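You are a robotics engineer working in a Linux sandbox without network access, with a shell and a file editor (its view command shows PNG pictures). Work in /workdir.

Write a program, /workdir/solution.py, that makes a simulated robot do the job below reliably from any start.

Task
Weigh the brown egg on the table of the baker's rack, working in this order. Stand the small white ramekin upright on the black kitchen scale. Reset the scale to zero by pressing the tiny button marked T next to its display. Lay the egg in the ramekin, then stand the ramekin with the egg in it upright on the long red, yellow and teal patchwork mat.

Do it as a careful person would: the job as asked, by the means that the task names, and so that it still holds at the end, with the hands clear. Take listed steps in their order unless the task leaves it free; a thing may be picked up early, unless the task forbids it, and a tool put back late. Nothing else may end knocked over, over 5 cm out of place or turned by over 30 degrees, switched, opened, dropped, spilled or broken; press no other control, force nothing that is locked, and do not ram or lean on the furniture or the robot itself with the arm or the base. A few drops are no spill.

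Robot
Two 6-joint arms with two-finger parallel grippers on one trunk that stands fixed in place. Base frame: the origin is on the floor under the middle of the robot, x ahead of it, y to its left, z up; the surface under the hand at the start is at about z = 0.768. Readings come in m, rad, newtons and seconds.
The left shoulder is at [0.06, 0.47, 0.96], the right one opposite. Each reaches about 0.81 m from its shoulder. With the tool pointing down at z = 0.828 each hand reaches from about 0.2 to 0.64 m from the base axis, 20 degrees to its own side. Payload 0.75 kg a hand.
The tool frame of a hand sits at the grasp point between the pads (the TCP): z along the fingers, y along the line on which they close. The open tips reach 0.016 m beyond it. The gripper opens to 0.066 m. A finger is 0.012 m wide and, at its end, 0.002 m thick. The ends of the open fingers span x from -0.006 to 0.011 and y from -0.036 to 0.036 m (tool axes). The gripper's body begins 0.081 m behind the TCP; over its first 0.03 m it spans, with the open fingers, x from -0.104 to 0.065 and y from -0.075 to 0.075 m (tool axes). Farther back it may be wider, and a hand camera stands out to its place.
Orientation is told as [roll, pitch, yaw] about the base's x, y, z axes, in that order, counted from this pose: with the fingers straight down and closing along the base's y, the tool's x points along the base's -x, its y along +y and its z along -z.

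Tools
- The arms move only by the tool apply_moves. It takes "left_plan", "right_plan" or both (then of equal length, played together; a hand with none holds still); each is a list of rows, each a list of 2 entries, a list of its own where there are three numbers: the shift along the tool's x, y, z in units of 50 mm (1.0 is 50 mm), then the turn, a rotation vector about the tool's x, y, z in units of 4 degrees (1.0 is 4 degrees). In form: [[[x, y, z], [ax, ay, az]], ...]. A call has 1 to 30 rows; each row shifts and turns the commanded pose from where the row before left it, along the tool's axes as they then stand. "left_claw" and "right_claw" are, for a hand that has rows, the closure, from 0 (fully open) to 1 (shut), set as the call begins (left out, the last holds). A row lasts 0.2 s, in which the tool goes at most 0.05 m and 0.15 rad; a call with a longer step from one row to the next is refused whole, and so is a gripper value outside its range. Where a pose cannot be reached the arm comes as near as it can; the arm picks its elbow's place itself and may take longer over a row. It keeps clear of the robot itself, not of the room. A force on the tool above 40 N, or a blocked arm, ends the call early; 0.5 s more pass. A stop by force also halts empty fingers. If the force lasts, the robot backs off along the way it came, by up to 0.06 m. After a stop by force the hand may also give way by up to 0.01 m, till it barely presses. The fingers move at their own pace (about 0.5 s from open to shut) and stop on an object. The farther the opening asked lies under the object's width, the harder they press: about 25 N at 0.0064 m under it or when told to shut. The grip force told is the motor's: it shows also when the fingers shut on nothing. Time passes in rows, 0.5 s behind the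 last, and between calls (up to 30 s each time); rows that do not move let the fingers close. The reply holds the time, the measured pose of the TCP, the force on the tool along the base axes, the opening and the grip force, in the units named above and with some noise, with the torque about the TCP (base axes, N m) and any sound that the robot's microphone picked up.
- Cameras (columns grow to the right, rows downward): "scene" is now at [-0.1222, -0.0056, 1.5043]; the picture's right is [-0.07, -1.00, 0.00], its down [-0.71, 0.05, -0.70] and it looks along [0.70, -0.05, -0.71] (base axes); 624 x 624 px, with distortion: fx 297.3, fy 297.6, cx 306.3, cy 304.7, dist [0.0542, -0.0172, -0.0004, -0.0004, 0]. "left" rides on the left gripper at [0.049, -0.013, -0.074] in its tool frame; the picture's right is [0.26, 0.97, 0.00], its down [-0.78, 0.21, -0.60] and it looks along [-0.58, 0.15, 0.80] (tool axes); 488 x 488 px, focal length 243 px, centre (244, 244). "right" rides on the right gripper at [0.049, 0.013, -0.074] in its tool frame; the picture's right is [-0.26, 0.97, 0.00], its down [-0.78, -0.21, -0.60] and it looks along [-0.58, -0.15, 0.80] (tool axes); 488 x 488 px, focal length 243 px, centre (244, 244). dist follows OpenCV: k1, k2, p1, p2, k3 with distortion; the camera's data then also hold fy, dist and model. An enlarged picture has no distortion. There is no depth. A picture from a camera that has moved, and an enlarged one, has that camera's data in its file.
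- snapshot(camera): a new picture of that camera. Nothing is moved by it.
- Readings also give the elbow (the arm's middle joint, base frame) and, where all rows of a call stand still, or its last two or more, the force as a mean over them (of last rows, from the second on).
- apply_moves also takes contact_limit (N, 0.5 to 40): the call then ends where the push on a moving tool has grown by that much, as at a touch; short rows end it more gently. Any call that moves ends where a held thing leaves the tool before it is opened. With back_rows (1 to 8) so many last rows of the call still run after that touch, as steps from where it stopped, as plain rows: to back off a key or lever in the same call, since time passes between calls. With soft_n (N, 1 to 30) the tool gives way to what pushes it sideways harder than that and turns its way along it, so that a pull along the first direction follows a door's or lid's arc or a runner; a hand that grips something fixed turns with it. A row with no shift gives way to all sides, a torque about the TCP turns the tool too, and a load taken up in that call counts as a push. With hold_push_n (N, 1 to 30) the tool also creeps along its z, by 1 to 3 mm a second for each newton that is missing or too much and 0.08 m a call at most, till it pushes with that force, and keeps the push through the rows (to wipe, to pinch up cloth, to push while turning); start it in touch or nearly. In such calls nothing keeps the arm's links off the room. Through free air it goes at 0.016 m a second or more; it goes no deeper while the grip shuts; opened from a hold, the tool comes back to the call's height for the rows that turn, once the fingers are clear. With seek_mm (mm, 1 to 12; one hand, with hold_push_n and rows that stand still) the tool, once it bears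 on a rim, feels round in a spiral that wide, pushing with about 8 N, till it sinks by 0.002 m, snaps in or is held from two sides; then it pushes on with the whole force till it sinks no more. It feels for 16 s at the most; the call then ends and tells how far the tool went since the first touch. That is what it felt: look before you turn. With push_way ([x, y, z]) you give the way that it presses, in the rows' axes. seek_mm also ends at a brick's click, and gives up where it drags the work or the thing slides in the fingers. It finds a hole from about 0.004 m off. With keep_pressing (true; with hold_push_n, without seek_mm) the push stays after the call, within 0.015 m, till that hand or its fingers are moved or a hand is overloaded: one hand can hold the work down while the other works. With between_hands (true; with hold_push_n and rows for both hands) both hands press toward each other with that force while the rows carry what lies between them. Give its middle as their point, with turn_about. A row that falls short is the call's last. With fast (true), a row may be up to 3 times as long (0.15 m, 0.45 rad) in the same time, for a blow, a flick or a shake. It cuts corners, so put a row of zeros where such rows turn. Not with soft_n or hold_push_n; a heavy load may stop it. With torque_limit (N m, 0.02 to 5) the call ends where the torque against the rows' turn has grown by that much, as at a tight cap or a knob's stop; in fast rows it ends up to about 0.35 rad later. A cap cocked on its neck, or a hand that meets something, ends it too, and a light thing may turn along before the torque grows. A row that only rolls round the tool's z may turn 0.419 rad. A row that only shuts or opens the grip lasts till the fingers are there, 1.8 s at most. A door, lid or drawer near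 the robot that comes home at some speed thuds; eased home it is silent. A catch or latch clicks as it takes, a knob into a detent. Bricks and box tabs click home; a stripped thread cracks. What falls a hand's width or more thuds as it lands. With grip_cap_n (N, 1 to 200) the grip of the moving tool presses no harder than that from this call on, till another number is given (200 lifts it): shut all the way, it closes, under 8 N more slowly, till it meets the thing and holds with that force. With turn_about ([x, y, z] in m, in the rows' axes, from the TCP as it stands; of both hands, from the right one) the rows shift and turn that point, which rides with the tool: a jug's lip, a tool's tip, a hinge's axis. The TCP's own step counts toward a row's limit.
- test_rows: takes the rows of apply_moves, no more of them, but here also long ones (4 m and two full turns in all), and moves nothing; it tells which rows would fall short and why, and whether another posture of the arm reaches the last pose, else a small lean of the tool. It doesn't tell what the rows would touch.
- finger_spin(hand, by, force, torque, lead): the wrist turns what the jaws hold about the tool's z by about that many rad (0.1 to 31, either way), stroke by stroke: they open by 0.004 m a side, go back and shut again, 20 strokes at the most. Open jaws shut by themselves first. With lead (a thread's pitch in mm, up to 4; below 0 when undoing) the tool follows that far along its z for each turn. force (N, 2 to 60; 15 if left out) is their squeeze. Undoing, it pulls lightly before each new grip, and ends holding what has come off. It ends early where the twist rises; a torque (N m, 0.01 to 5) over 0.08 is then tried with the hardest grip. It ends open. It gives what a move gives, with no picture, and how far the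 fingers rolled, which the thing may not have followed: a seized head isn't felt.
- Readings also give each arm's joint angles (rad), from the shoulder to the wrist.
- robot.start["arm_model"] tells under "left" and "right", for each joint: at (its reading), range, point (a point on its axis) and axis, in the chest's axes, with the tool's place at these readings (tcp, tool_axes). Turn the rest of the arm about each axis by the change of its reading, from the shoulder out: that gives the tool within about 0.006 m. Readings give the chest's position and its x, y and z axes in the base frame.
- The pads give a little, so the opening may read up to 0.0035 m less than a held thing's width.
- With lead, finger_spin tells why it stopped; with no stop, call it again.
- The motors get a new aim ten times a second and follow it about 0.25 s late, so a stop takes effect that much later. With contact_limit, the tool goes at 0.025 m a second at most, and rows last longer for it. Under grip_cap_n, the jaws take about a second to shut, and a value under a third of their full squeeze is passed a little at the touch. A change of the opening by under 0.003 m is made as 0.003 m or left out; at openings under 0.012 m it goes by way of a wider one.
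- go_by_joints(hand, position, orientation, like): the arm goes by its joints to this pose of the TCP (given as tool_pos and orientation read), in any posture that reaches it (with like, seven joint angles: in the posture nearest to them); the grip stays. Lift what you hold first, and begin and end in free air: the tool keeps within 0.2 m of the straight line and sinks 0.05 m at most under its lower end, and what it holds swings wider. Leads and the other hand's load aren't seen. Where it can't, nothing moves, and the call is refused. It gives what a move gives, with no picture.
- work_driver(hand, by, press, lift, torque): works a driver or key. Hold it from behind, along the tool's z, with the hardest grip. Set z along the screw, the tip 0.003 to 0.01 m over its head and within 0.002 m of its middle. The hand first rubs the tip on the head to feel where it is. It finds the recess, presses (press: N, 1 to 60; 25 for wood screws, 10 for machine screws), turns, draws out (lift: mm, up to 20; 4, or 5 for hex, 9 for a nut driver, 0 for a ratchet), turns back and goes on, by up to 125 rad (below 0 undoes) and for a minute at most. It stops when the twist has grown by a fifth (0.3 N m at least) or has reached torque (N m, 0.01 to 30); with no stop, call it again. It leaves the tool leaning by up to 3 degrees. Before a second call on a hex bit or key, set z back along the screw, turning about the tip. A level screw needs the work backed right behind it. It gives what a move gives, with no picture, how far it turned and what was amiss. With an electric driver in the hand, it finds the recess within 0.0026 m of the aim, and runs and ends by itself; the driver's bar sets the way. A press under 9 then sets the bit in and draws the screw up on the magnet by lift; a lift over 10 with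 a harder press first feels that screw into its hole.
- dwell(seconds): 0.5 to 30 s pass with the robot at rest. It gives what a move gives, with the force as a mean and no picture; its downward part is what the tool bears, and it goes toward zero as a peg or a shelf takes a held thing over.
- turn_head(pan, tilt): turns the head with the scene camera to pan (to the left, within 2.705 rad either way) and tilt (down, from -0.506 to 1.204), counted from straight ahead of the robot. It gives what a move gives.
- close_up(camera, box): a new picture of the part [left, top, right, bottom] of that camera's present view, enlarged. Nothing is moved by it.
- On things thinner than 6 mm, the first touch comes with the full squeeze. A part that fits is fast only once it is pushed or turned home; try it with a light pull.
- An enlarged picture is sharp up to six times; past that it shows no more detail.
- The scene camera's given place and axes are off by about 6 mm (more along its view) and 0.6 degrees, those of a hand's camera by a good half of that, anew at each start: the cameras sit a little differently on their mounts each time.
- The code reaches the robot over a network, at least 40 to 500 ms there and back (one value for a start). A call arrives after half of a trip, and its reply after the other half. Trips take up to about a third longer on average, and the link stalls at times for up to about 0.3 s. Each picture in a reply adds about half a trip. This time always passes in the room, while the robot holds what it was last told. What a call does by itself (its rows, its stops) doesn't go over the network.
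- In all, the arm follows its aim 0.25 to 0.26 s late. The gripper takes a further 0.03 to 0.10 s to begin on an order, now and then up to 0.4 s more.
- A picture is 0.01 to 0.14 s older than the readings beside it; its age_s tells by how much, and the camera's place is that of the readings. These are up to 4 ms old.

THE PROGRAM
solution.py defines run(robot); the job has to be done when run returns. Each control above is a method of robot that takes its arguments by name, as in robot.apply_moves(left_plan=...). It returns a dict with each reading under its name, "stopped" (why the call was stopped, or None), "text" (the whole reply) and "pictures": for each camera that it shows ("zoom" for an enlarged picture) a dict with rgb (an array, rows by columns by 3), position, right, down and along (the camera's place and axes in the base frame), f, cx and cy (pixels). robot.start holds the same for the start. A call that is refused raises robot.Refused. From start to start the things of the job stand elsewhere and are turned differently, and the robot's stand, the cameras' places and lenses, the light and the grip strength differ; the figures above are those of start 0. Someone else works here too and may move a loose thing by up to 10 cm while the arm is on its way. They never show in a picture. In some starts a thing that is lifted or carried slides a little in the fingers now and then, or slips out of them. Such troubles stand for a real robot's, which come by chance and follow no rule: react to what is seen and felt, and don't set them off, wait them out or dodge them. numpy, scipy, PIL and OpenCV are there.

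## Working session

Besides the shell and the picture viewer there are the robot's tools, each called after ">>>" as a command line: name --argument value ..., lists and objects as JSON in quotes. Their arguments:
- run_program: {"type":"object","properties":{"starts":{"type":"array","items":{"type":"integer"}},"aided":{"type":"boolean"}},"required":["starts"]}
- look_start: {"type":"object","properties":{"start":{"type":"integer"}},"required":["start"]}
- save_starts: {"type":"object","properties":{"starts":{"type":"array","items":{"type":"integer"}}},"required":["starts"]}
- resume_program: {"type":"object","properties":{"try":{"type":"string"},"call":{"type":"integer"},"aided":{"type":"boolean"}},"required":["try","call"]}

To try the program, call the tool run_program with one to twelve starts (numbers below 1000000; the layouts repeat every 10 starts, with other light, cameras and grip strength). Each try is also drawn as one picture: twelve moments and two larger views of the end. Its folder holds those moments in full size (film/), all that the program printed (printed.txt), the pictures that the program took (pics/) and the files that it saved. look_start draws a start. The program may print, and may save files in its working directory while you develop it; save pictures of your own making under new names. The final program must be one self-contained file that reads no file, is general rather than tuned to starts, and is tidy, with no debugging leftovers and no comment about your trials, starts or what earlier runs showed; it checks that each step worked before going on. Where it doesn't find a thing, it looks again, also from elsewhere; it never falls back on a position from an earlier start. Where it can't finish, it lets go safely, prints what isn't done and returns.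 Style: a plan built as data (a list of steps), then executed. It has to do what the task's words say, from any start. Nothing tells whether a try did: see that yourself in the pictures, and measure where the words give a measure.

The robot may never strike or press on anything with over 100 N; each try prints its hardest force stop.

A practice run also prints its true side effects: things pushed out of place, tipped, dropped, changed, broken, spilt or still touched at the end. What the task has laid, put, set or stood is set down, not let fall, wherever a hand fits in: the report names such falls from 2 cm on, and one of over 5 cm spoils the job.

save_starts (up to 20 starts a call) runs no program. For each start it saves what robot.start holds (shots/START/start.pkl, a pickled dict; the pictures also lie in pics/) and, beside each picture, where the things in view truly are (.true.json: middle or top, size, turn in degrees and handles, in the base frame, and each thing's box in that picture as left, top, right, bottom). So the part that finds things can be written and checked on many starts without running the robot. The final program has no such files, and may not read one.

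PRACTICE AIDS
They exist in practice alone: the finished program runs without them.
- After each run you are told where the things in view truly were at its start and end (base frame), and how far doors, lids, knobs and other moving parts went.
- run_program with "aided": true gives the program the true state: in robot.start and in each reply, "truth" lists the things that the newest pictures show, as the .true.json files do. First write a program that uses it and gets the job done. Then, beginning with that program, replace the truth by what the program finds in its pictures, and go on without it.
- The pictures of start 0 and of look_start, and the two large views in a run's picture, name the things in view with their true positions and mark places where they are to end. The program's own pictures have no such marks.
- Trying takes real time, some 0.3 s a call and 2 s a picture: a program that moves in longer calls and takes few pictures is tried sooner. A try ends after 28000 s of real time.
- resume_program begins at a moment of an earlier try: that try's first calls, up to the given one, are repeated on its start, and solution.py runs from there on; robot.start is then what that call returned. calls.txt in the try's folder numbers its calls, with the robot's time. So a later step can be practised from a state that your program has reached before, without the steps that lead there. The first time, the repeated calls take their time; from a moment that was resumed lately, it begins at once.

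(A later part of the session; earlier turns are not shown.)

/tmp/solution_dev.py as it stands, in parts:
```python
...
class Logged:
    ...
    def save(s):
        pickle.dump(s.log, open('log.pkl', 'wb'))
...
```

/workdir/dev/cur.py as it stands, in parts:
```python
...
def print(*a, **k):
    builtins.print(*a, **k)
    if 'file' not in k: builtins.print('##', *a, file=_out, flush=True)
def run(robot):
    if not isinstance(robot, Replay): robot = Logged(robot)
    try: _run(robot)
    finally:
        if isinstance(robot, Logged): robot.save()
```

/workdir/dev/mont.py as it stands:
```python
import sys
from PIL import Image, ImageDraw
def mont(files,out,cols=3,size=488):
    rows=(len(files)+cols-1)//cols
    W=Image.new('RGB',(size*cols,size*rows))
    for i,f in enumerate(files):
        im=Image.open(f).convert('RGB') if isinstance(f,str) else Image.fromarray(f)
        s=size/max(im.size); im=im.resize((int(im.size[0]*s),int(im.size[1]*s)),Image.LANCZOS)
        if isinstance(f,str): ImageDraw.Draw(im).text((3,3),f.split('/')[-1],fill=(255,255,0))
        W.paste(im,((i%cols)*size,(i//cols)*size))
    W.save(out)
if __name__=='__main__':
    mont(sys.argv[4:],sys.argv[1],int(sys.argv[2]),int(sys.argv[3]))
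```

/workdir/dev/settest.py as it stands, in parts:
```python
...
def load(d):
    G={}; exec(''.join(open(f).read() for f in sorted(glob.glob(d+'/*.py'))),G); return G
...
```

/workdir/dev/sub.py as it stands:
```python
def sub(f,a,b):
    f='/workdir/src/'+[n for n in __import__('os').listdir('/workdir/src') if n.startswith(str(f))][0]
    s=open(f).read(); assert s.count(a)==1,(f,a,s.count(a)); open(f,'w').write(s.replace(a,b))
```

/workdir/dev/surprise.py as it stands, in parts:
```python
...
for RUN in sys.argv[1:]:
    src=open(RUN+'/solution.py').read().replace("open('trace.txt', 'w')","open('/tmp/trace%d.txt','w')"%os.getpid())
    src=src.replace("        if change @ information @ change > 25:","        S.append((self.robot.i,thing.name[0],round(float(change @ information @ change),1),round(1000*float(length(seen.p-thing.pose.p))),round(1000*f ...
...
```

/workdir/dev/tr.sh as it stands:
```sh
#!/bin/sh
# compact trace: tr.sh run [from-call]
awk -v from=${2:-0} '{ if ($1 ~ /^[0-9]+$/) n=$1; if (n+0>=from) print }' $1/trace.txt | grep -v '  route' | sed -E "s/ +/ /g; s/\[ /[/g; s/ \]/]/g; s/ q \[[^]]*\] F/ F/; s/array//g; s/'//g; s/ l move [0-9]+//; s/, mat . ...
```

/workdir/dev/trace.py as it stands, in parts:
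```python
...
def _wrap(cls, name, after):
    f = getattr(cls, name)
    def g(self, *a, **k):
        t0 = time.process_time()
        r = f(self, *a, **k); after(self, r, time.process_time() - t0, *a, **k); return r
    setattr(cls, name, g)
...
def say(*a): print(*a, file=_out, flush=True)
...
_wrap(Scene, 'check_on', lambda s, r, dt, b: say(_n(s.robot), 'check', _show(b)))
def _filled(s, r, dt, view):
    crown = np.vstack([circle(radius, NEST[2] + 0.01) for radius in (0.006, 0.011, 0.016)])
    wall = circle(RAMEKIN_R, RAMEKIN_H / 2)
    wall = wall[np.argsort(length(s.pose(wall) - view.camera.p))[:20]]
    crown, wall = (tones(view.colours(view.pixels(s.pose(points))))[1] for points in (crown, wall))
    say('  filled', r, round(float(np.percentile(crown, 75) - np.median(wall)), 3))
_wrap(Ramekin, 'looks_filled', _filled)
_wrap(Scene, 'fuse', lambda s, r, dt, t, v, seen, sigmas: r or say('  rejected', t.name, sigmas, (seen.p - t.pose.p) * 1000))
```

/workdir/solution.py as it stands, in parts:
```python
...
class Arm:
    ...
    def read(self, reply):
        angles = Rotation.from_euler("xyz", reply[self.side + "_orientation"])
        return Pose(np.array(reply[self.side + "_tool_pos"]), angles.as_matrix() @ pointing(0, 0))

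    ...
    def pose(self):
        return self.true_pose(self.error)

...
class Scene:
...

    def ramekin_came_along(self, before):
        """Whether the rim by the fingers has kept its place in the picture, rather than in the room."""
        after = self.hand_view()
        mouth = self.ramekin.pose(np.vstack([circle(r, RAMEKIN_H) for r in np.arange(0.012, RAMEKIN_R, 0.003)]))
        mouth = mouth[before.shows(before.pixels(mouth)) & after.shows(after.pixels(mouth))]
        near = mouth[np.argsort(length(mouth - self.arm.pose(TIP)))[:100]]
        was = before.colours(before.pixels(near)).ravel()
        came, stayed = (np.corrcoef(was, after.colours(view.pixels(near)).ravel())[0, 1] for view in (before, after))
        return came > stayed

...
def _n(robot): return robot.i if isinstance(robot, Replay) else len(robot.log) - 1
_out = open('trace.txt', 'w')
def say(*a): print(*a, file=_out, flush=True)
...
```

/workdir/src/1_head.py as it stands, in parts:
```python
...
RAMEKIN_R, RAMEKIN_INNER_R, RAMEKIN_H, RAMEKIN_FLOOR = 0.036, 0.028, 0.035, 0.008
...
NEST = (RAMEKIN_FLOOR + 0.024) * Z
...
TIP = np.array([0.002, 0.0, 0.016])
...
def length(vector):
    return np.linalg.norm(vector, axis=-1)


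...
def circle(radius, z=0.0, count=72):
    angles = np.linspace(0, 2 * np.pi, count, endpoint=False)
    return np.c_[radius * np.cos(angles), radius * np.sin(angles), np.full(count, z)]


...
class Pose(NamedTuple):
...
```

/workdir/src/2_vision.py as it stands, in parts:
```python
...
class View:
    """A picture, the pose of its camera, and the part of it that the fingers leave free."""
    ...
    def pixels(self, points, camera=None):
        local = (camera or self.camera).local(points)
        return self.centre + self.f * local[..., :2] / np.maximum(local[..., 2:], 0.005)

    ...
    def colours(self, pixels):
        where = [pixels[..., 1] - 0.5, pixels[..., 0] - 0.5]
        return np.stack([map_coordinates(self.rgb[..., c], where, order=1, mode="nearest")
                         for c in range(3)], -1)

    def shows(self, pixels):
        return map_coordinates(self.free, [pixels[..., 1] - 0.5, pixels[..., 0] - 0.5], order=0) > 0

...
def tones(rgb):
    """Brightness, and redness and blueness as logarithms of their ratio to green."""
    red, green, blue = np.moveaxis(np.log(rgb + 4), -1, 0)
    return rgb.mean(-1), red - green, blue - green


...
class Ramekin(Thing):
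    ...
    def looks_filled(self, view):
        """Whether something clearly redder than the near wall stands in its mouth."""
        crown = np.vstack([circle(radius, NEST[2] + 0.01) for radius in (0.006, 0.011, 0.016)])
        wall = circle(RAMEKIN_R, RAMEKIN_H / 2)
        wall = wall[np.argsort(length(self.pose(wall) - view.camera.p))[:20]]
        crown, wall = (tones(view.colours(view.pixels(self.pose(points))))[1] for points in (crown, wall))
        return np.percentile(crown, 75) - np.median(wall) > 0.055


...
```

```bash
cd /workdir; dev/tr.sh runs/034_start98 98 200 | grep -v choose ; echo; dev/tr.sh runs/034_start97 80 200 | grep -v choose
```

```text
100 survey 0.5s [scale [415.1 212.6 788.] y-0 t0, ramekin [524.5 211.8 788.] y12 t0, egg [524.5 211.8 820.] y20 t35
101 zero? False
## Next: stand the ramekin with the egg on the mat
102 [512.8 249.8 897.7] miss [-0.5 0.4 -0.1] F [-2.7, 2.4, -1.0] w 0.0659
103 look 0.1s [ramekin [523.8 212. 788.] y12 t0] e [-0.4 0.1 0.7 1.8 2.2 -1.] [-10.3 1.1 0.4] 
104 [532.1 243. 859.4] miss [0.3 -1.2 0.4] F [-3.8, 1.3, -2.1] w 0.0215
105 look 0.1s [ramekin [523.6 211.9 788.] y12 t0] e [-0.4 0.1 0.7 1.7 2.3 -1.1] [-10.1 1.1 0.5] 
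106 [531.8 242.9 844.4] miss [0.8 0.4 0.8] F [-2.2, 1.3, -2.2] w 0.0215
107 [531.8 242.9 827.4] miss [0.2 0.5 5.2] F [-9.9, 5.4, -0.6] w 0.0215
108 grip 200 0.0093 33.3
109 [531.9 243. 846.6] miss [-1. -0.3 0.4] F [5.1, -2.2, -2.2] w 0.0093
110 look 0.0s [ramekin [525.1 212.5 801.4] y12 t2] e [-0.4 0.1 0.7 1.7 2.3 -1.1] [-10.1 1.1 0.5] (([15.5, -30.5, 43.2]), np.float64(30.7))
## Trouble: the left arm stopped: stopped in row 10 (left hand): the held thing left the tool; the commanded pose is now the measured one
112 grip 200 0.0 22.3
113 [495.2 103.6 842.1] miss [-0.5 0.8 -2.9] F [-0.7, 1.1, -1.6] w 0.015
115 [495.2 103.6 860.1] miss [-0.6 -0.3 -4.3] F [4.2, -5.0, -1.0] w 0.015
116 hangs? False [0.67, 0.98] 541
117 [495.2 103.6 872.1] miss [0.7 -1. -3.1] F [6.2, -7.5, -1.2] w 0.015
118 [250. 330. 990.] miss [-0.2 0.6 0.2] F [-0.6, 0.0, 1.7] w 0.015
 filled True 0.179
122 survey 0.5s [scale [414.9 212.5 788.] y-0 t0, ramekin [497. 87.9 770.] y3 t0, egg [497. 87.9 802.] y10 t35
## Next: stand the ramekin with the egg on the mat
123 [480.8 48.6 877.2] miss [-0.8 -1. 1.9] F [7.0, -10.6, 1.8] w 0.0657
124 look 0.1s [ramekin [496.8 87.5 770.] y3 t0] e [-0.3 0.1 0.7 1.4 2.4 -1.] [-9.4 1.9 0.5] 
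125 [504.1 56.2 840.9] miss [0.4 0.1 -1.4] F [3.3, -3.4, -1.8] w 0.0213
126 look 0.1s [ramekin [496.8 87.4 770.] y3 t0] e [-0.3 0.1 0.7 1.3 2.4 -0.9] [-9.3 2. 0.9] 
127 [504.1 56.1 825.8] miss [1.3 -1.9 6.3] F [-14.6, 18.6, -0.6] w 0.0213
128 [504.1 56.1 825.8] miss [0.5 0.1 1.5] F [2.8, -3.8, 0.5] w 0.0213
129 [504.1 56.1 825.8] miss [-0.2 -0.4 -1.2] F [-3.0, 3.9, -0.9] w 0.0211
130 [504.1 56.1 808.8] miss [2.1 -3.1 7.5] F [5.8, -9.9, 4.7] w 0.0215
131 grip 200 0.0063 33.0
132 [506.6 53.8 830.] miss [-0.2 1.3 -6.7] F [1.4, -2.2, -4.2] w 0.0063
133 [506.6 53.8 830.] miss [0.4 -1.6 0.8] F [9.9, -14.0, -0.1] w 0.0063
134 look 0.1s [ramekin [501.5 81.1 783.] y3 t1] e [-0.3 0.1 0.7 1.3 2.4 -0.9] [-9.3 2. 0.9] (([20.2, 29.2, 42.7]), np.float64(32.4))
## Trouble: the fingers have too little of the rim
135 grip 200 0.0063 33.1
136 [501.4 58.5 831.2] miss [-0.9 1.7 -6.8] F [-6.2, 8.6, -4.1] w 0.0063
137 [500.5 60.2 814.9] miss [0.1 0.6 1.2] F [-2.3, 3.6, -1.6] w 0.0063
138 [501.2 58.9 816.2] miss [0.4 0.1 3.4] F [8.7, -11.7, -0.9] w 0.0154
140 [501.2 58.9 834.2] miss [0.8 -0.1 0.9] F [12.0, -14.5, -0.2] w 0.0152
141 hangs? False [-0.17, 0.94] 344
142 [501.2 58.9 846.2] miss [-0.2 0. -3.] F [6.8, -7.5, -2.3] w 0.0152
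143 [250. 330. 990.] miss [-0.4 0.2 -0.1] F [3.2, -3.1, 5.0] w 0.0152
 filled True 0.175
147 survey 0.5s [scale [415. 212.7 788.] y-0 t0, ramekin [495.6 90.2 770.] y3 t0, egg [495.6 90.2 802.] y10 t35
## Next: stand the ramekin with the egg on the mat
148 [502.9 132.1 877.2] miss [-0.6 0.3 -1.2] F [2.5, -0.4, -2.8] w 0.0657
149 look 0.2s [ramekin [495.5 90.8 770.] y3 t0] e [-0.4 0.1 0.7 1.4 2.4 -0.8] [-8.9 0.3 0.6] 
150 [518.5 113.3 840.9] miss [-0.8 -0.5 0.1] F [-3.8, 1.5, -1.8] w 0.0207
151 look 0.3s [ramekin [495.6 91. 770.] y3 t0] e [-0.4 0.1 0.8 1.8 2.5 -1.4] [-9.2 -0.5 1.7] 
152 [518.6 113.5 825.8] miss [1.1 -0.5 -0.1] F [5.9, -4.7, -0.4] w 0.0207
153 [518.6 113.5 808.8] miss [1.4 0.1 3.8] F [4.1, -2.9, 0.5] w 0.0207
154 grip 200 0.0101 33.1
155 [519.8 113. 827.] miss [-0.8 -0.7 -3.2] F [6.3, -4.9, -3.9] w 0.0099
156 look 0.1s [ramekin [498. 89.9 780.8] y3 t1] e [-0.4 0.1 0.8 1.8 2.5 -1.4] [-9.2 -0.5 1.7] (([19.2, -30.6, 39.1]), np.float64(29.0))
157 [476.8 -29.7 832.7] miss [-1. 0.2 2.5] F [0.7, -2.3, 0.2] w 0.0099
158 check mat [460.5 -225.7 775.] y90 t0
159 look 0.2s [ramekin [461.5 -56.7 792.5] y16 t1] e [-0.4 0.1 0.8 1.8 2.5 -1.4] [-9.2 -0.5 1.7] (([18.8, -30.6, 39.]), np.float64(28.8))
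160 [476.9 -30. 826.6] miss [0.9 -0.1 0.1] F [7.8, -10.9, -0.6] w 0.0099
161 [476.9 -30. 814.6] miss [0.2 -0. 3.4] F [-7.7, 9.0, 0.0] w 0.0099
162 [478.3 -28.5 818.] miss [-1. -1.2 -0.2] F [-5.9, 6.5, -2.8] w 0.0169
164 [478.3 -28.5 836.] miss [-1.5 1.4 -9.4] F [14.6, -19.4, -4.6] w 0.0169
165 hangs? True [0.85, 0.54] 280
166 [478.3 -28.5 827.] miss [-0.3 0.9 -1.3] F [-6.5, 9.0, -3.7] w 0.0169
167 [480.4 -30.1 827.9] miss [2.2 0.1 8.6] F [-17.1, 22.6, -1.9] w 0.0169
168 [476.3 -26.9 825.7] miss [0.6 0.3 1.6] F [5.7, -8.0, -1.8] w 0.0169
169 [480.4 -30.1 827.9] miss [0.9 0.3 1.] F [13.8, -17.9, -1.1] w 0.0169
170 [476.3 -26.9 825.7] miss [1.3 0.6 0.3] F [0.1, -0.1, -2.3] w 0.0169
171 [478.3 -28.5 827.] miss [-0.1 -0.7 3.9] F [-7.4, 9.0, -0.8] w 0.0169
172 [478.3 -28.5 836.] miss [1.2 -1.1 2.] F [12.8, -14.1, 0.1] w 0.0169
173 hangs? False [0.08, 0.52] 284
174 [478.3 -28.5 848.] miss [-0.7 0.4 -0.3] F [-0.4, -0.7, -1.8] w 0.0169
176 [250. 330. 990.] miss [-0.6 0.7 0.] F [-0.3, 0.2, 1.1] w 0.0169
 filled True 0.169
179 survey 0.6s [scale [415. 212.6 788.] y-0 t0, ramekin [461.4 -56.1 775.] y17 t0, egg [461.4 -56.1 807.] y24 t35
## All steps are done.

84 survey 0.5s [scale [369.2 264. 787.9] y0 t0, ramekin [457.7 268.6 787.9] y23 t0, egg [457.7 268.6 819.9] y-41 t90
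85 zero? False
## Next: stand the ramekin with the egg on the mat
86 [429.7 229.2 888.8] miss [-2.6 -2.6 -3.2] F [0.7, -1.8, -5.0] w 0.066
87 look 0.1s [ramekin [458.3 268.1 787.9] y23 t0] e [-0.2 0.2 0.4 1.5 -0.2 -0.3] [-13.7 -1.9 2.] 
88 [461.5 236. 857.5] miss [-1.3 0.1 -0.7] F [2.1, -1.7, -3.2] w 0.0211
89 look 0.1s [ramekin [458.4 267.3 787.9] y23 t0] e [-0.1 0.2 0.5 1.4 -0.3 -0.5] [-13.7 -1.7 2.1] 
90 [461.6 235.2 842.5] miss [1. 0.1 -0.7] F [7.6, -7.8, -2.1] w 0.0211
91 [461.6 235.2 825.5] miss [4.3 -1.9 13.7] F [-6.6, 3.2, 11.1] w 0.0216
92 grip 200 0.0 21.0
93 [466.7 231.6 839.3] miss [1.1 -0.4 0.4] F [3.0, -1.4, -2.8] w 0.0149
95 [466.7 231.6 857.3] miss [-0.4 -0.4 0.9] F [-2.8, 4.9, -1.4] w 0.0149
96 hangs? False [0.17, 0.91] 474
97 [466.7 231.6 869.3] miss [1.7 -1.1 1.] F [-1.0, 0.8, -0.1] w 0.0149
## Trouble: the ramekin isnt in the fingers
98 [250. 330. 990.] miss [1.6 -0.2 1.6] F [1.0, 1.8, 2.5] w 0.0149
 filled True 0.117
102 survey 0.5s [scale [369.2 264. 787.9] y0 t0, ramekin [458.4 267.3 788.] y23 t0, egg [458.4 267.3 820.] y23 t90
## Next: stand the ramekin with the egg on the mat
103 [473.7 313.2 888.8] miss [1.8 0.5 -1.4] F [6.7, 0.6, -1.7] w 0.066
104 look 0.2s [scale [365.1 259.8 787.8] y2 t0, ramekin [460.8 268.8 788.1] y23 t0] e [-0.2 0.2 0.4 1.5 1.1 0.1] [-12.6 2.5 2.1] 
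105 [488.6 285.3 857.7] miss [-0.7 1.2 -2.7] F [-2.5, 0.5, -4.3] w 0.0206
106 look 0.1s [ramekin [460.7 268.5 788.2] y23 t0] e [-0.3 0.3 0.2 1.9 0.5 0.1] [-15.3 0.2 2.5] 
107 [488.5 285. 842.7] miss [1.2 1.4 -0.5] F [-1.8, 1.0, -2.5] w 0.0206
108 [488.5 285. 842.7] miss [1.4 -0.2 2.8] F [0.5, -1.4, -2.8] w 0.0206
109 [488.5 285. 842.7] miss [-0.4 0.3 -0.6] F [-1.9, 0.2, -1.5] w 0.0206
110 [488.5 285. 825.7] miss [2.3 -1.1 5.4] F [0.0, 0.7, 1.9] w 0.0206
111 grip 200 0.0101 27.2
112 [490.9 283.7 845.3] miss [-0.1 0.9 -0.5] F [-3.2, -0.6, -4.3] w 0.0101
113 look 0.1s [ramekin [465.5 270.2 801.4] y23 t1] e [-0.3 0.3 0.2 1.9 0.5 0.1] [-15.3 0.2 2.5] (([23.8, -30.4, 34.7]), np.float64(28.8))
114 [425.5 -0.4 831.1] miss [-3.2 2.4 -3.7] F [-3.2, 6.5, -3.0] w 0.0101
115 check mat [418.4 -169.8 775.] y90 t0
116 look 0.2s [ramekin [414.1 -26.8 784.7] y65 t1] e [-0.3 0.3 0.2 1.9 0.5 0.1] [-15.3 0.2 2.5] (([23.9, -30.5, 34.9]), np.float64(28.9))
117 [425.5 -0.2 825.2] miss [-1.9 1.2 -0.] F [1.0, -2.6, -3.8] w 0.0101
118 [425.5 -0.2 813.2] miss [0. -1.3 3.] F [3.4, -4.4, -1.1] w 0.0101
119 [426.3 0.3 816.2] miss [-0.9 -1.8 0.1] F [2.7, -6.4, -2.3] w 0.0173
121 [426.3 0.3 834.2] miss [-0.4 -1.4 0.3] F [3.2, -6.8, -2.9] w 0.017
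122 hangs? True [0.4, 0.34] 294
123 [426.3 0.3 825.2] miss [-1.9 0.8 -1.1] F [3.3, -6.7, -2.0] w 0.017
124 [428.6 -0.7 826.6] miss [-1.6 -0.6 0.4] F [-4.6, 8.9, -1.5] w 0.017
125 [424.4 1.2 823.4] miss [1.1 -0.9 0.3] F [-0.6, 1.8, -1.5] w 0.017
126 [428.6 -0.7 826.6] miss [-1.8 -0.9 0.4] F [-7.6, 11.3, -1.3] w 0.017
127 [424.4 1.2 823.4] miss [1.5 -1.5 0.9] F [4.6, -7.0, -3.8] w 0.017
128 [426.3 0.3 825.2] miss [-1.3 0. -0.9] F [0.5, -2.8, -1.6] w 0.017
129 [426.3 0.3 834.2] miss [-0.9 0.7 -0.7] F [-4.4, 6.3, -0.2] w 0.017
130 hangs? True [0.43, 0.37] 292
131 [426.3 0.3 825.2] miss [-2.1 -0.4 -1.6] F [-3.3, 3.9, -1.0] w 0.017
132 [428.6 -0.7 826.6] miss [-0.6 -1.6 -0.7] F [-2.5, 4.8, -1.9] w 0.017
133 [424.4 1.2 823.4] miss [1.2 -2.2 1.1] F [4.4, -4.8, -2.9] w 0.017
134 [428.6 -0.7 826.6] miss [-0.8 -2. -0.3] F [-1.3, 3.0, -2.0] w 0.017
135 [424.4 1.2 823.4] miss [0.4 -2.6 -0.1] F [3.8, -7.6, -4.9] w 0.017
136 [426.3 0.3 825.2] miss [-1.1 -0.7 -1.6] F [2.1, -2.7, -3.5] w 0.017
137 [426.3 0.3 834.2] miss [-1. 0.6 -0.5] F [-1.7, 2.2, -0.7] w 0.017
138 hangs? False [0.44, 0.47] 292
139 [426.3 0.3 846.2] miss [-0.5 0.1 1.] F [5.7, -11.7, 0.0] w 0.017
141 [250. 330. 990.] miss [0.6 -0.2 -0.2] F [-3.7, 3.5, -3.2] w 0.017
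 filled False 0.032
146 survey 5.3s [scale [366.1 261.4 787.8] y2 t0, ramekin [417.8 -31.4 775.] y65 t0, egg none
 filled False 0.006
151 survey 1.8s [scale [366.1 261.4 787.8] y2 t0, ramekin [417.8 -31.4 775.] y65 t0, egg [417.8 -31.4 807.] y-9 t0
## All steps are done.
```

```bash
cd /workdir; dev/tr.sh runs/034_start97 55 200 | head -40; python3 - <<'EOF'
import pickle
from PIL import Image
L=pickle.load(open('/workdir/runs/034_start97/log.pkl','rb'))
fs=[]
for i in (79,80,81,82,83,84,102,120,122,144,150,151):
    p=L[i][2].get('pictures') or {}
    if L[i][0] in('snapshot','close_up'):
        k=list(p)[0]; Image.fromarray(p[k]['rgb']).save(f'/tmp/q{i}.png'); fs.append(f'/tmp/q{i}.png')
import subprocess; subprocess.run(['python3','dev/mont.py','m0.png','4','400']+fs); print(fs, [(i,L[i][0]) for i in range(140,152)])
EOF
```

```text
55 [455.3 274.5 871.7] miss [-0.1 0.5 -1.] F [-6.4, 0.0, -3.0] w 0.042
56 look 0.2s [egg [458.2 270. 861.3] y-67 t43, ramekin [457.9 268.5 788.] y23 t0] e [-0.1 0.2 0.4 1.8 0.2 0.3] [-13.6 -1.9 1.7] (([0.9, -1.4, 11.7]), np.float64(-3.9))
57 [455.4 274.9 861.7] miss [-1.9 0.3 -1.3] F [-1.4, 0.1, -3.2] w 0.042
58 [455.4 274.9 861.7] miss [0.7 0.3 0.] F [-1.1, 0.3, -3.2] w 0.042
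59 look 0.2s [egg [458.9 269.6 851.6] y-67 t44, ramekin [457.7 268.8 787.9] y23 t0] e [-0.2 0.2 0.5 2.2 0.1 0.] [-13.2 -2.2 3.] (([0.7, -1.3, 12.]), np.float64(-3.5))
60 [454.8 275.5 839.7] miss [2. -0.3 0.3] F [-0.5, 1.0, -4.4] w 0.042
61 [454.8 275.5 839.7] miss [0.9 -0.4 0.8] F [6.0, -0.9, -3.2] w 0.042
62 look 0.1s [egg [458.7 270.5 829.3] y-73 t50, ramekin [457.7 268.6 787.9] y23 t0] e [-0.2 0.2 0.4 2.1 0.2 0.1] [-13.4 -2. 2.3] (([2.5, -1. , 11.4]), np.float64(-4.2))
63 [456.4 275.5 839.5] miss [-1. 0.1 0.4] F [-4.5, 0.3, -0.3] w 0.0492
64 [456.4 275.5 853.5] miss [0.3 0.3 2.3] F [1.3, 0.0, -1.9] w 0.0492
65 [456.7 275.9 855.9] miss [0.8 0.5 -0.1] F [0.4, -1.4, -2.8] w 0.059
66 [456.4 275.5 869.5] miss [2. -0.1 2.3] F [6.0, -1.7, 0.8] w 0.059
67 [250. 330. 990.] miss [-1. 0.7 0.9] F [-2.1, 1.8, -0.1] w 0.059
 filled False 0.035
72 survey 5.5s [scale [369.2 264. 787.9] y0 t0, ramekin [457.7 268.6 787.9] y23 t0, egg none
 filled False 0.037
79 survey 4.8s [scale [369.2 264. 787.9] y0 t0, ramekin [457.7 268.6 787.9] y23 t0, egg none
 filled True 0.06
84 survey 0.5s [scale [369.2 264. 787.9] y0 t0, ramekin [457.7 268.6 787.9] y23 t0, egg [457.7 268.6 819.9] y-41 t90
85 zero? False
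## Next: stand the ramekin with the egg on the mat
 choose 2.1s c18.8 az 13 tilt 40 q [-0.73, 0.67, 1.74, 1.11, 0.61, -1.9]
86 [429.7 229.2 888.8] miss [-2.6 -2.6 -3.2] F [0.7, -1.8, -5.0] w 0.066
87 look 0.1s [ramekin [458.3 268.1 787.9] y23 t0] e [-0.2 0.2 0.4 1.5 -0.2 -0.3] [-13.7 -1.9 2.] 
 choose 1.7s c18.8 az 13 tilt 40 q [-0.73, 0.67, 1.73, 1.12, 0.62, -1.89]
88 [461.5 236. 857.5] miss [-1.3 0.1 -0.7] F [2.1, -1.7, -3.2] w 0.0211
89 look 0.1s [ramekin [458.4 267.3 787.9] y23 t0] e [-0.1 0.2 0.5 1.4 -0.3 -0.5] [-13.7 -1.7 2.1] 
90 [461.6 235.2 842.5] miss [1. 0.1 -0.7] F [7.6, -7.8, -2.1] w 0.0211
91 [461.6 235.2 825.5] miss [4.3 -1.9 13.7] F [-6.6, 3.2, 11.1] w 0.0216
92 grip 200 0.0 21.0
93 [466.7 231.6 839.3] miss [1.1 -0.4 0.4] F [3.0, -1.4, -2.8] w 0.0149
95 [466.7 231.6 857.3] miss [-0.4 -0.4 0.9] F [-2.8, 4.9, -1.4] w 0.0149
96 hangs? False [0.17, 0.91] 474
97 [466.7 231.6 869.3] miss [1.7 -1.1 1.] F [-1.0, 0.8, -0.1] w 0.0149
## Trouble: the ramekin isnt in the fingers
98 [250. 330. 990.] miss [1.6 -0.2 1.6] F [1.0, 1.8, 2.5] w 0.0149
 filled True 0.117
102 survey 0.5s [scale [369.2 264. 787.9] y0 t0, ramekin [458.4 267.3 788.] y23 t0, egg [458.4 267.3 820.] y23 t90
## Next: stand the ramekin with the egg on the mat
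 choose 2.2s c19.0 az -67 tilt 40 q [-0.17, 0.68, 1.71, -1.14, 0.65, 1.91]
['/tmp/q79.png', '/tmp/q81.png', '/tmp/q82.png', '/tmp/q83.png', '/tmp/q84.png', '/tmp/q102.png', '/tmp/q120.png', '/tmp/q122.png', '/tmp/q144.png', '/tmp/q150.png', '/tmp/q151.png'] [(140, 'apply_moves'), (141, 'apply_moves'), (142, 'close_up'), (143, 'close_up'), (144, 'close_up'), (145, 'close_up'), (146, 'close_up'), (147, 'turn_head'), (148, 'snapshot'), (149, 'close_up'), (150, 'close_up'), (151, 'close_up')]
```

View /workdir/m0.png

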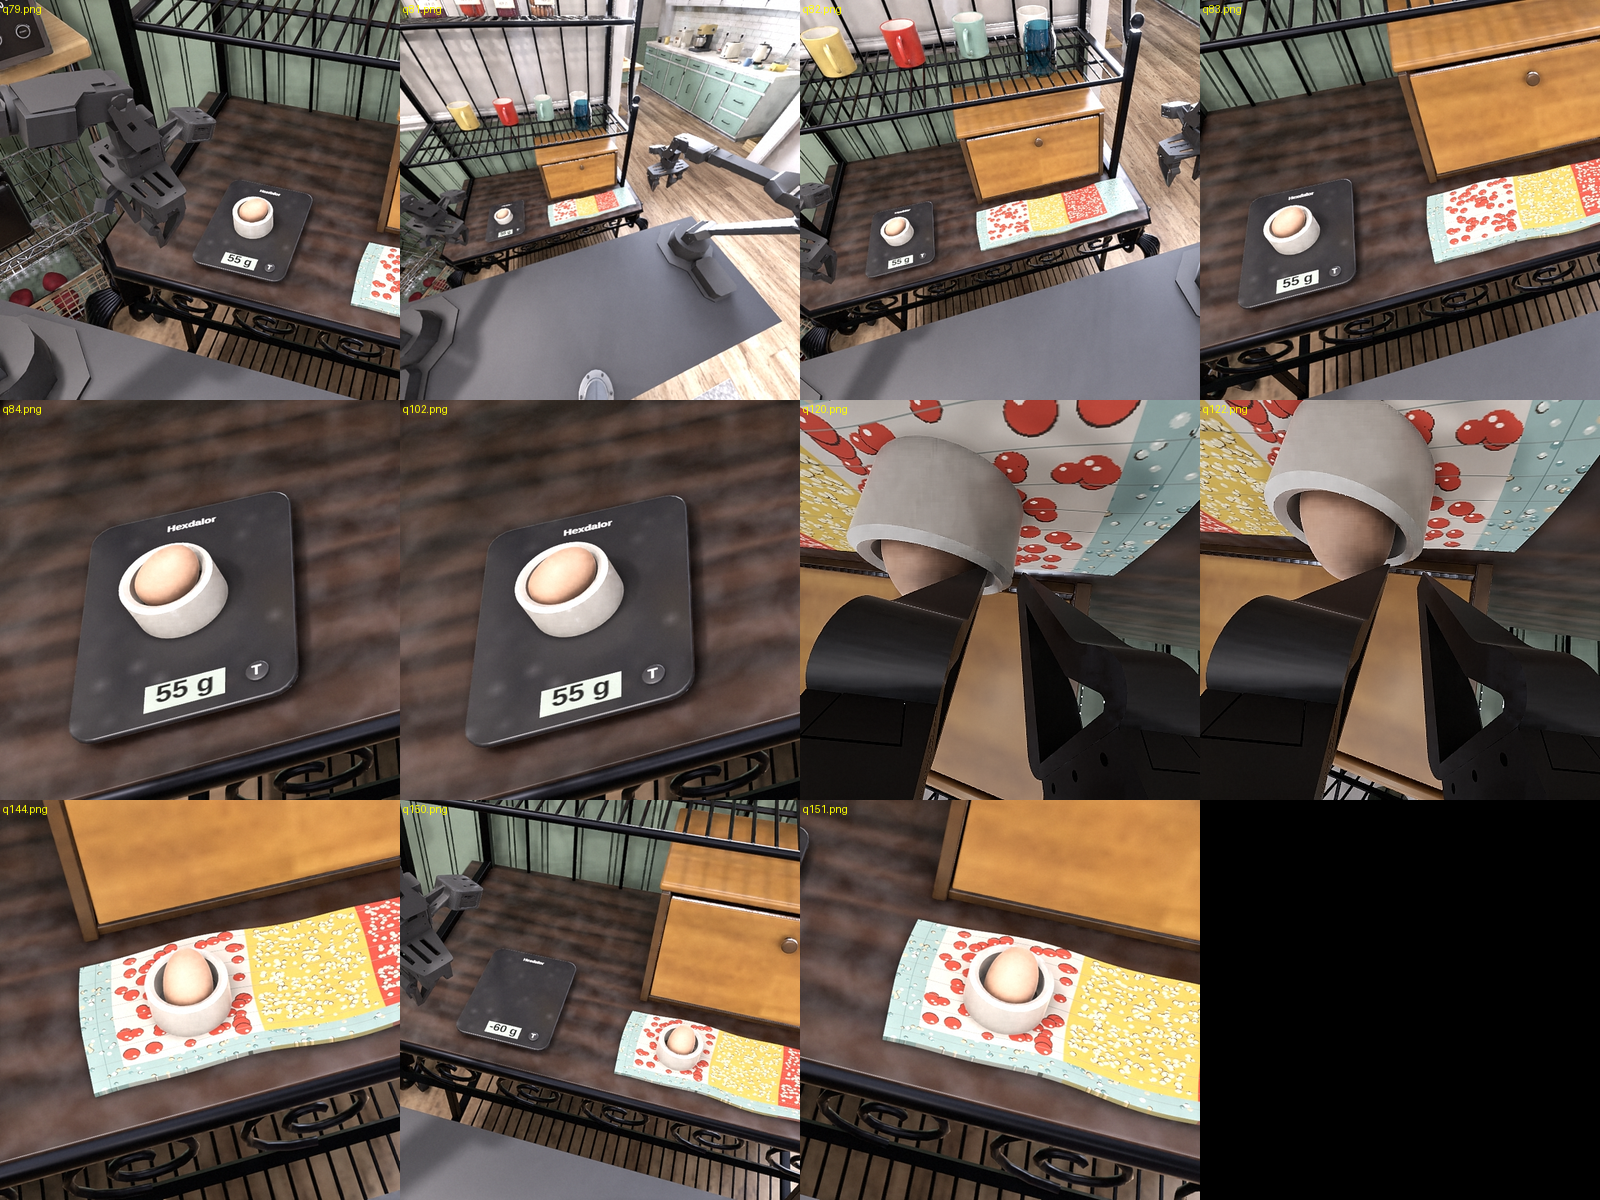

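```bash
cd /workdir; cat > dev/collect.py <<'EOF'
import sys,builtins,os,pickle
P=builtins.print
for RUN in sys.argv[1:]:
    src=open(RUN+'/solution.py').read().replace("open('trace.txt', 'w')","open('/tmp/trace%d.txt','w')"%os.getpid())
    g={}; exec(src,g); g['print']=lambda *a,**k: None
    out={'filled':[],'hang':[]}; robot=g['Replay'](RUN)
    def vd(v): return dict(rgb=v.rgb,free=v.free,p=v.camera.p,R=v.camera.R,f=v.f,c=v.centre)
    lf=g['Ramekin'].looks_filled
    def looks(s,view): out['filled'].append((robot.i,vd(view),s.pose.p,s.pose.R)); return lf(s,view)
    g['Ramekin'].looks_filled=looks
    if hasattr(g['Scene'],'ramekin_came_along'):
        ca=g['Scene'].ramekin_came_along
        def came(s,before):
            r=ca(s,before); out['hang'].append((robot.i,vd(before),vd(s._last),tuple(s.ramekin.pose),tuple(s.arm.pose),tuple(s.mount),tuple(s.grip))); return r
        g['Scene'].ramekin_came_along=came
    try: g['_run'](robot); e='end'
    except g['Replay'].End as x: e=repr(x)
    pickle.dump(out,open('/tmp/col_'+RUN.split('/')[1]+'.pkl','wb'))
    P(RUN,e,len(out['filled']),len(out['hang']),flush=True)
EOF
(python3 dev/collect.py runs/034_start9[0-6] runs/032* runs/026_start74 > /tmp/a.txt 2>&1 &  python3 dev/collect.py runs/034_start9[7-9] runs/027* runs/028_start8[679] > /tmp/b.txt 2>&1; wait); cat /tmp/a.txt /tmp/b.txt
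```

```text
runs/034_start90 end 5 1
runs/034_start91 end 5 1
runs/034_start92 end 5 1
runs/034_start93 end 5 1
runs/034_start94 end 5 1
runs/034_start95 end 5 1
runs/034_start96 end 5 1
runs/032_start82 end 9 0
runs/032_start83 end 8 0
runs/032_start85 end 9 0
Traceback (most recent call last):
  File "/workdir/dev/collect.py", line 16, in <module>
    try: g['_run'](robot); e='end'
         ~^^^^^^^^
KeyError: '_run'
runs/034_start97 end 9 4
runs/034_start98 end 9 4
runs/034_start99 end 6 1
runs/027_start64 end 14 0
runs/027_start73 end 8 0
runs/027_start80 end 9 0
runs/027_start81 end 9 0
runs/028_start86 end 10 0
runs/028_start87 end 8 0
runs/028_start89 end 7 0
```

```bash
cd /workdir; (python3 dev/collect.py runs/024_* runs/018_start5[0-4] > /tmp/a.txt 2>&1 &  python3 dev/collect.py runs/025_* runs/018_start5[5-9]  > /tmp/b.txt 2>&1; wait); cat /tmp/a.txt /tmp/b.txt | cut -c1-60 | tr '\n' ';'
cat > dev/filled.py <<'EOF'
import glob,pickle
exec(''.join(open(f'/workdir/src/{n}').read() for n in ('1_head.py','2_vision.py')))
def mk(d):
    v=View.__new__(View); v.rgb=d['rgb']; v.free=d['free']; v.camera=Pose(d['p'],d['R']); v.f=d['f']; v.centre=d['c']; return v
if __name__=='__main__':
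  for f in sorted(glob.glob('/tmp/col_*.pkl')):
    o=pickle.load(open(f,'rb')); row=[]
    for i,d,p,R in o['filled']:
        v=mk(d); pose=Pose(p,R)
        crown = np.vstack([circle(radius, NEST[2] + 0.01) for radius in (0.006, 0.011, 0.016)])
        wall = circle(RAMEKIN_R, RAMEKIN_H / 2)
        wall = wall[np.argsort(length(pose(wall) - v.camera.p))[:20]]
        c,w=(tones(v.colours(v.pixels(pose(q)))) for q in (crown,wall))
        row.append((np.percentile(c[1],75)-np.median(w[1]), np.percentile(c[1]-c[2],75)-np.median(w[1]-w[2])))
    row=np.array(row)
    if not len(row): continue
    e=row[:,1]<0.05
    print(f[9:-4],'empty max',row[e].max(0).round(3) if e.any() else '', 'filled',' '.join('%.2f/%.2f'%tuple(r) for r in row[~e]))
EOF
python3 dev/filled.py
```

```text
runs/024_start55 end 5 0;runs/024_start60 end 5 0;runs/024_start61 end 5 0;runs/024_start62 end 6 0;runs/024_start66 end 5 0;runs/024_start67 end 11 0;runs/018_start50 end 6 0;runs/018_start53 end 5 0;runs/018_start54 end 5 0;runs/025_start63 end 5 0;runs/025_start64 end 56 0;runs/025_start68 end 5 0;runs/025_start69 end 5 0;runs/025_start70 end 5 0;runs/025_start71 end 5 0;runs/025_start72 end 5 0;runs/025_start73 end 9 0;runs/018_start55 end 14 0;runs/018_start56 end 6 0;runs/018_start59 end 5 0;018_start50 empty max [0.007 0.027] filled 0.20/0.33 0.20/0.33 0.19/0.30
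018_start53 empty max [0.008 0.033] filled 0.20/0.34 0.19/0.30
018_start54 empty max [0.003 0.02 ] filled 0.17/0.28 0.14/0.23
018_start55 empty max [0.007 0.027] filled 0.17/0.28 0.17/0.29 0.17/0.29 0.16/0.26 0.16/0.26 0.16/0.28 0.16/0.27 0.16/0.27 0.16/0.27 0.16/0.27 0.16/0.28
018_start56 empty max [0.01  0.036] filled 0.16/0.28 0.17/0.27
018_start59 empty max [0.004 0.024] filled 0.16/0.27 0.16/0.27
024_start55 empty max [0.008 0.028] filled 0.17/0.29 0.13/0.24
024_start60 empty max [0.011 0.04 ] filled 0.19/0.31 0.15/0.24
024_start61 empty max [0.007 0.031] filled 0.18/0.31 0.16/0.26
024_start62 empty max [0.008 0.033] filled 0.16/0.28 0.15/0.26 0.14/0.24
024_start66 empty max [0.005 0.024] filled 0.14/0.25 0.14/0.24
024_start67 empty max [0.007 0.025] filled 0.15/0.27 0.10/0.20
025_start63 empty max [0.011 0.041] filled 0.19/0.33 0.18/0.30
025_start64 empty max [0.013 0.035] filled 
025_start68 empty max [0.015 0.048] filled 0.01/0.05 0.21/0.35 0.18/0.31
025_start69 empty max [0.011 0.033] filled 0.18/0.31 0.17/0.28
025_start70 empty max [0.007 0.029] filled 0.17/0.29 0.16/0.27
025_start71 empty max [0.009 0.032] filled 0.19/0.32 0.17/0.30
025_start72 empty max [0.005 0.023] filled 0.17/0.30 0.16/0.26
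025_start73 empty max [0.011 0.031] filled 0.18/0.30 0.19/0.32 0.09/0.12 0.10/0.17 0.14/0.22
027_start64 empty max [0.017 0.041] filled 
027_start73 empty max [0.008 0.032] filled 0.15/0.27 0.15/0.26
027_start80 empty max [0.011 0.035] filled 0.17/0.30 0.17/0.29
027_start81 empty max [0.009 0.032] filled 0.18/0.30 0.16/0.26
028_start86 empty max [0.006 0.025] filled 0.14/0.24 0.14/0.24 0.15/0.26
028_start87 empty max [0.012 0.05 ] filled 0.19/0.32 0.17/0.28
028_start89 empty max [0.007 0.024] filled 0.15/0.25 0.13/0.23
032_start82 empty max [0.006 0.021] filled 0.19/0.31 0.15/0.26
032_start83 empty max [0.007 0.026] filled 0.18/0.30 0.18/0.30
032_start85 empty max [0.003 0.02 ] filled 0.20/0.34 0.18/0.30
034_start90 empty max [0.011 0.037] filled 0.19/0.32 0.14/0.24
034_start91 empty max [0.015 0.042] filled 0.17/0.30 0.15/0.26
034_start92 empty max [0.012 0.037] filled 0.18/0.30 0.16/0.26
034_start93 empty max [0.008 0.026] filled 0.20/0.33 0.17/0.29
034_start94 empty max [0.006 0.022] filled 0.19/0.31 0.17/0.28
034_start95 empty max [0.008 0.028] filled 0.19/0.32 0.16/0.26
034_start96 empty max [0.014 0.034] filled 0.16/0.28 0.15/0.25
034_start97 empty max [0.011 0.038] filled 0.03/0.14 0.04/0.14 0.06/0.17 0.12/0.23 0.03/0.12 0.01/0.09
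034_start98 empty max [0.006 0.023] filled 0.19/0.33 0.18/0.30 0.18/0.30 0.17/0.28
034_start99 empty max [0.007 0.028] filled 0.14/0.24 0.11/0.20
```

```bash
cd /workdir; cat > t.py <<'EOF'
__name__='x'
exec(open('dev/filled.py').read())
rows=[];lab=[];names=[]
for f in sorted(glob.glob('/tmp/col_*.pkl')):
    o=pickle.load(open(f,'rb'))
    for i,d,p,R in o['filled']:
        v=mk(d); pose=Pose(p,R)
        crown = np.vstack([circle(radius, NEST[2] + 0.01) for radius in (0.006, 0.011, 0.016)])
        big = np.vstack([circle(radius, RAMEKIN_H) for radius in (0.006, 0.011, 0.016,0.02)])
        wall = circle(RAMEKIN_R, RAMEKIN_H / 2)
        wall = wall[np.argsort(length(pose(wall) - v.camera.p))[:20]]
        c,b,w=(tones(v.colours(v.pixels(pose(q)))) for q in (crown,big,wall))
        w0=np.median(w[1]-w[2])
        rows.append([np.percentile(x[1]-x[2],k)-w0 for x in (c,b) for k in (75,90,95)]); names.append((f[9:-4],i))
rows=np.array(rows); lab=rows[:,0]>0.07
np.set_printoptions(precision=3,suppress=True)
print('empty',np.sort(rows[~lab],0)[-4:]); print('filled',np.sort(rows[lab],0)[:6])
EOF
python3 t.py
```

```text
empty [[0.046 0.05  0.054 0.044 0.051 0.056]
 [0.048 0.052 0.055 0.046 0.051 0.056]
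 [0.05  0.054 0.057 0.049 0.054 0.057]
 [0.051 0.058 0.062 0.049 0.057 0.061]]
filled [[0.087 0.175 0.199 0.164 0.255 0.279]
 [0.117 0.176 0.212 0.168 0.258 0.288]
 [0.125 0.176 0.24  0.23  0.28  0.303]
 [0.137 0.216 0.259 0.252 0.29  0.31 ]
 [0.142 0.245 0.259 0.254 0.293 0.311]
 [0.167 0.248 0.26  0.255 0.299 0.312]]
```

```bash
cd /workdir; cat > t.py <<'EOF'
exec(open('dev/sub.py').read())
sub(2, '''        """Whether something clearly redder than the near wall stands in its mouth."""
        crown = np.vstack([circle(radius, NEST[2] + 0.01) for radius in (0.006, 0.011, 0.016)])
        wall = circle(RAMEKIN_R, RAMEKIN_H / 2)
        wall = wall[np.argsort(length(self.pose(wall) - view.camera.p))[:20]]
        crown, wall = (tones(view.colours(view.pixels(self.pose(points))))[1] for points in (crown, wall))
        return np.percentile(crown, 75) - np.median(wall) > 0.055
''', '''        """Whether something clearly browner than the near wall stands in its mouth."""
        def brownness(points):
            _, red, blue = tones(view.colours(view.pixels(points)))
            return red - blue

        mouth = self.pose(np.vstack([circle(radius, RAMEKIN_H) for radius in (0.006, 0.011, 0.016, 0.02)]))
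        wall = self.pose(circle(RAMEKIN_R, RAMEKIN_H / 2))
        wall = wall[np.argsort(length(wall - view.camera.p))[:20]]
        return np.percentile(brownness(mouth), 90) - np.median(brownness(wall)) > 0.14
''')
s=open('dev/trace.py').read()
a=s.index("def _filled"); b=s.index("_wrap(Ramekin, 'looks_filled'")
s=s[:a]+'''def _filled(s, r, dt, view):
    def brownness(points):
        _, red, blue = tones(view.colours(view.pixels(points)))
        return red - blue
    mouth = s.pose(np.vstack([circle(radius, RAMEKIN_H) for radius in (0.006, 0.011, 0.016, 0.02)]))
    wall = s.pose(circle(RAMEKIN_R, RAMEKIN_H / 2))
    wall = wall[np.argsort(length(wall - view.camera.p))[:20]]
    say('  filled', r, round(float(np.percentile(brownness(mouth), 90) - np.median(brownness(wall))), 3))
'''+s[b:]
open('dev/trace.py','w').write(s)
EOF
python3 t.py
cat > t.py <<'EOF'
__name__='x'
exec(open('dev/filled.py').read())
from PIL import Image
ims=[]
for f in sorted(glob.glob('/tmp/col_034*.pkl')):
    o=pickle.load(open(f,'rb'))
    for i,a,b,ram,arm,mount,grip in o['hang']:
        A,B,ram,arm=mk(a),mk(b),Pose(*ram),Pose(*arm)
        mouth = ram(np.vstack([circle(r, RAMEKIN_H) for r in np.arange(0.012, RAMEKIN_R, 0.003)]))
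        mouth = mouth[A.shows(A.pixels(mouth)) & B.shows(B.pixels(mouth))]
        near = mouth[np.argsort(length(mouth - arm(TIP)))[:100]]
        pair=[]
        for v in (A,B):
            im=np.clip(v.rgb*1.2,0,255).astype(np.uint8).copy()
            for u in v.pixels(near): cv2.circle(im,(int(u[0]),int(u[1])),0,(0,255,0),-1)
            pair.append(im[20:300,90:390])
        im=np.hstack(pair); cv2.putText(im,f[-6:-4]+':'+str(i),(5,20),0,.7,(0,0,255),2); ims.append(im)
ims+= [0*ims[0]]*(-len(ims)%3)
Image.fromarray(np.vstack([np.hstack(ims[k:k+3]) for k in range(0,len(ims),3)])).save('m0.png')
EOF
python3 t.py
```

```text
(no output)
```

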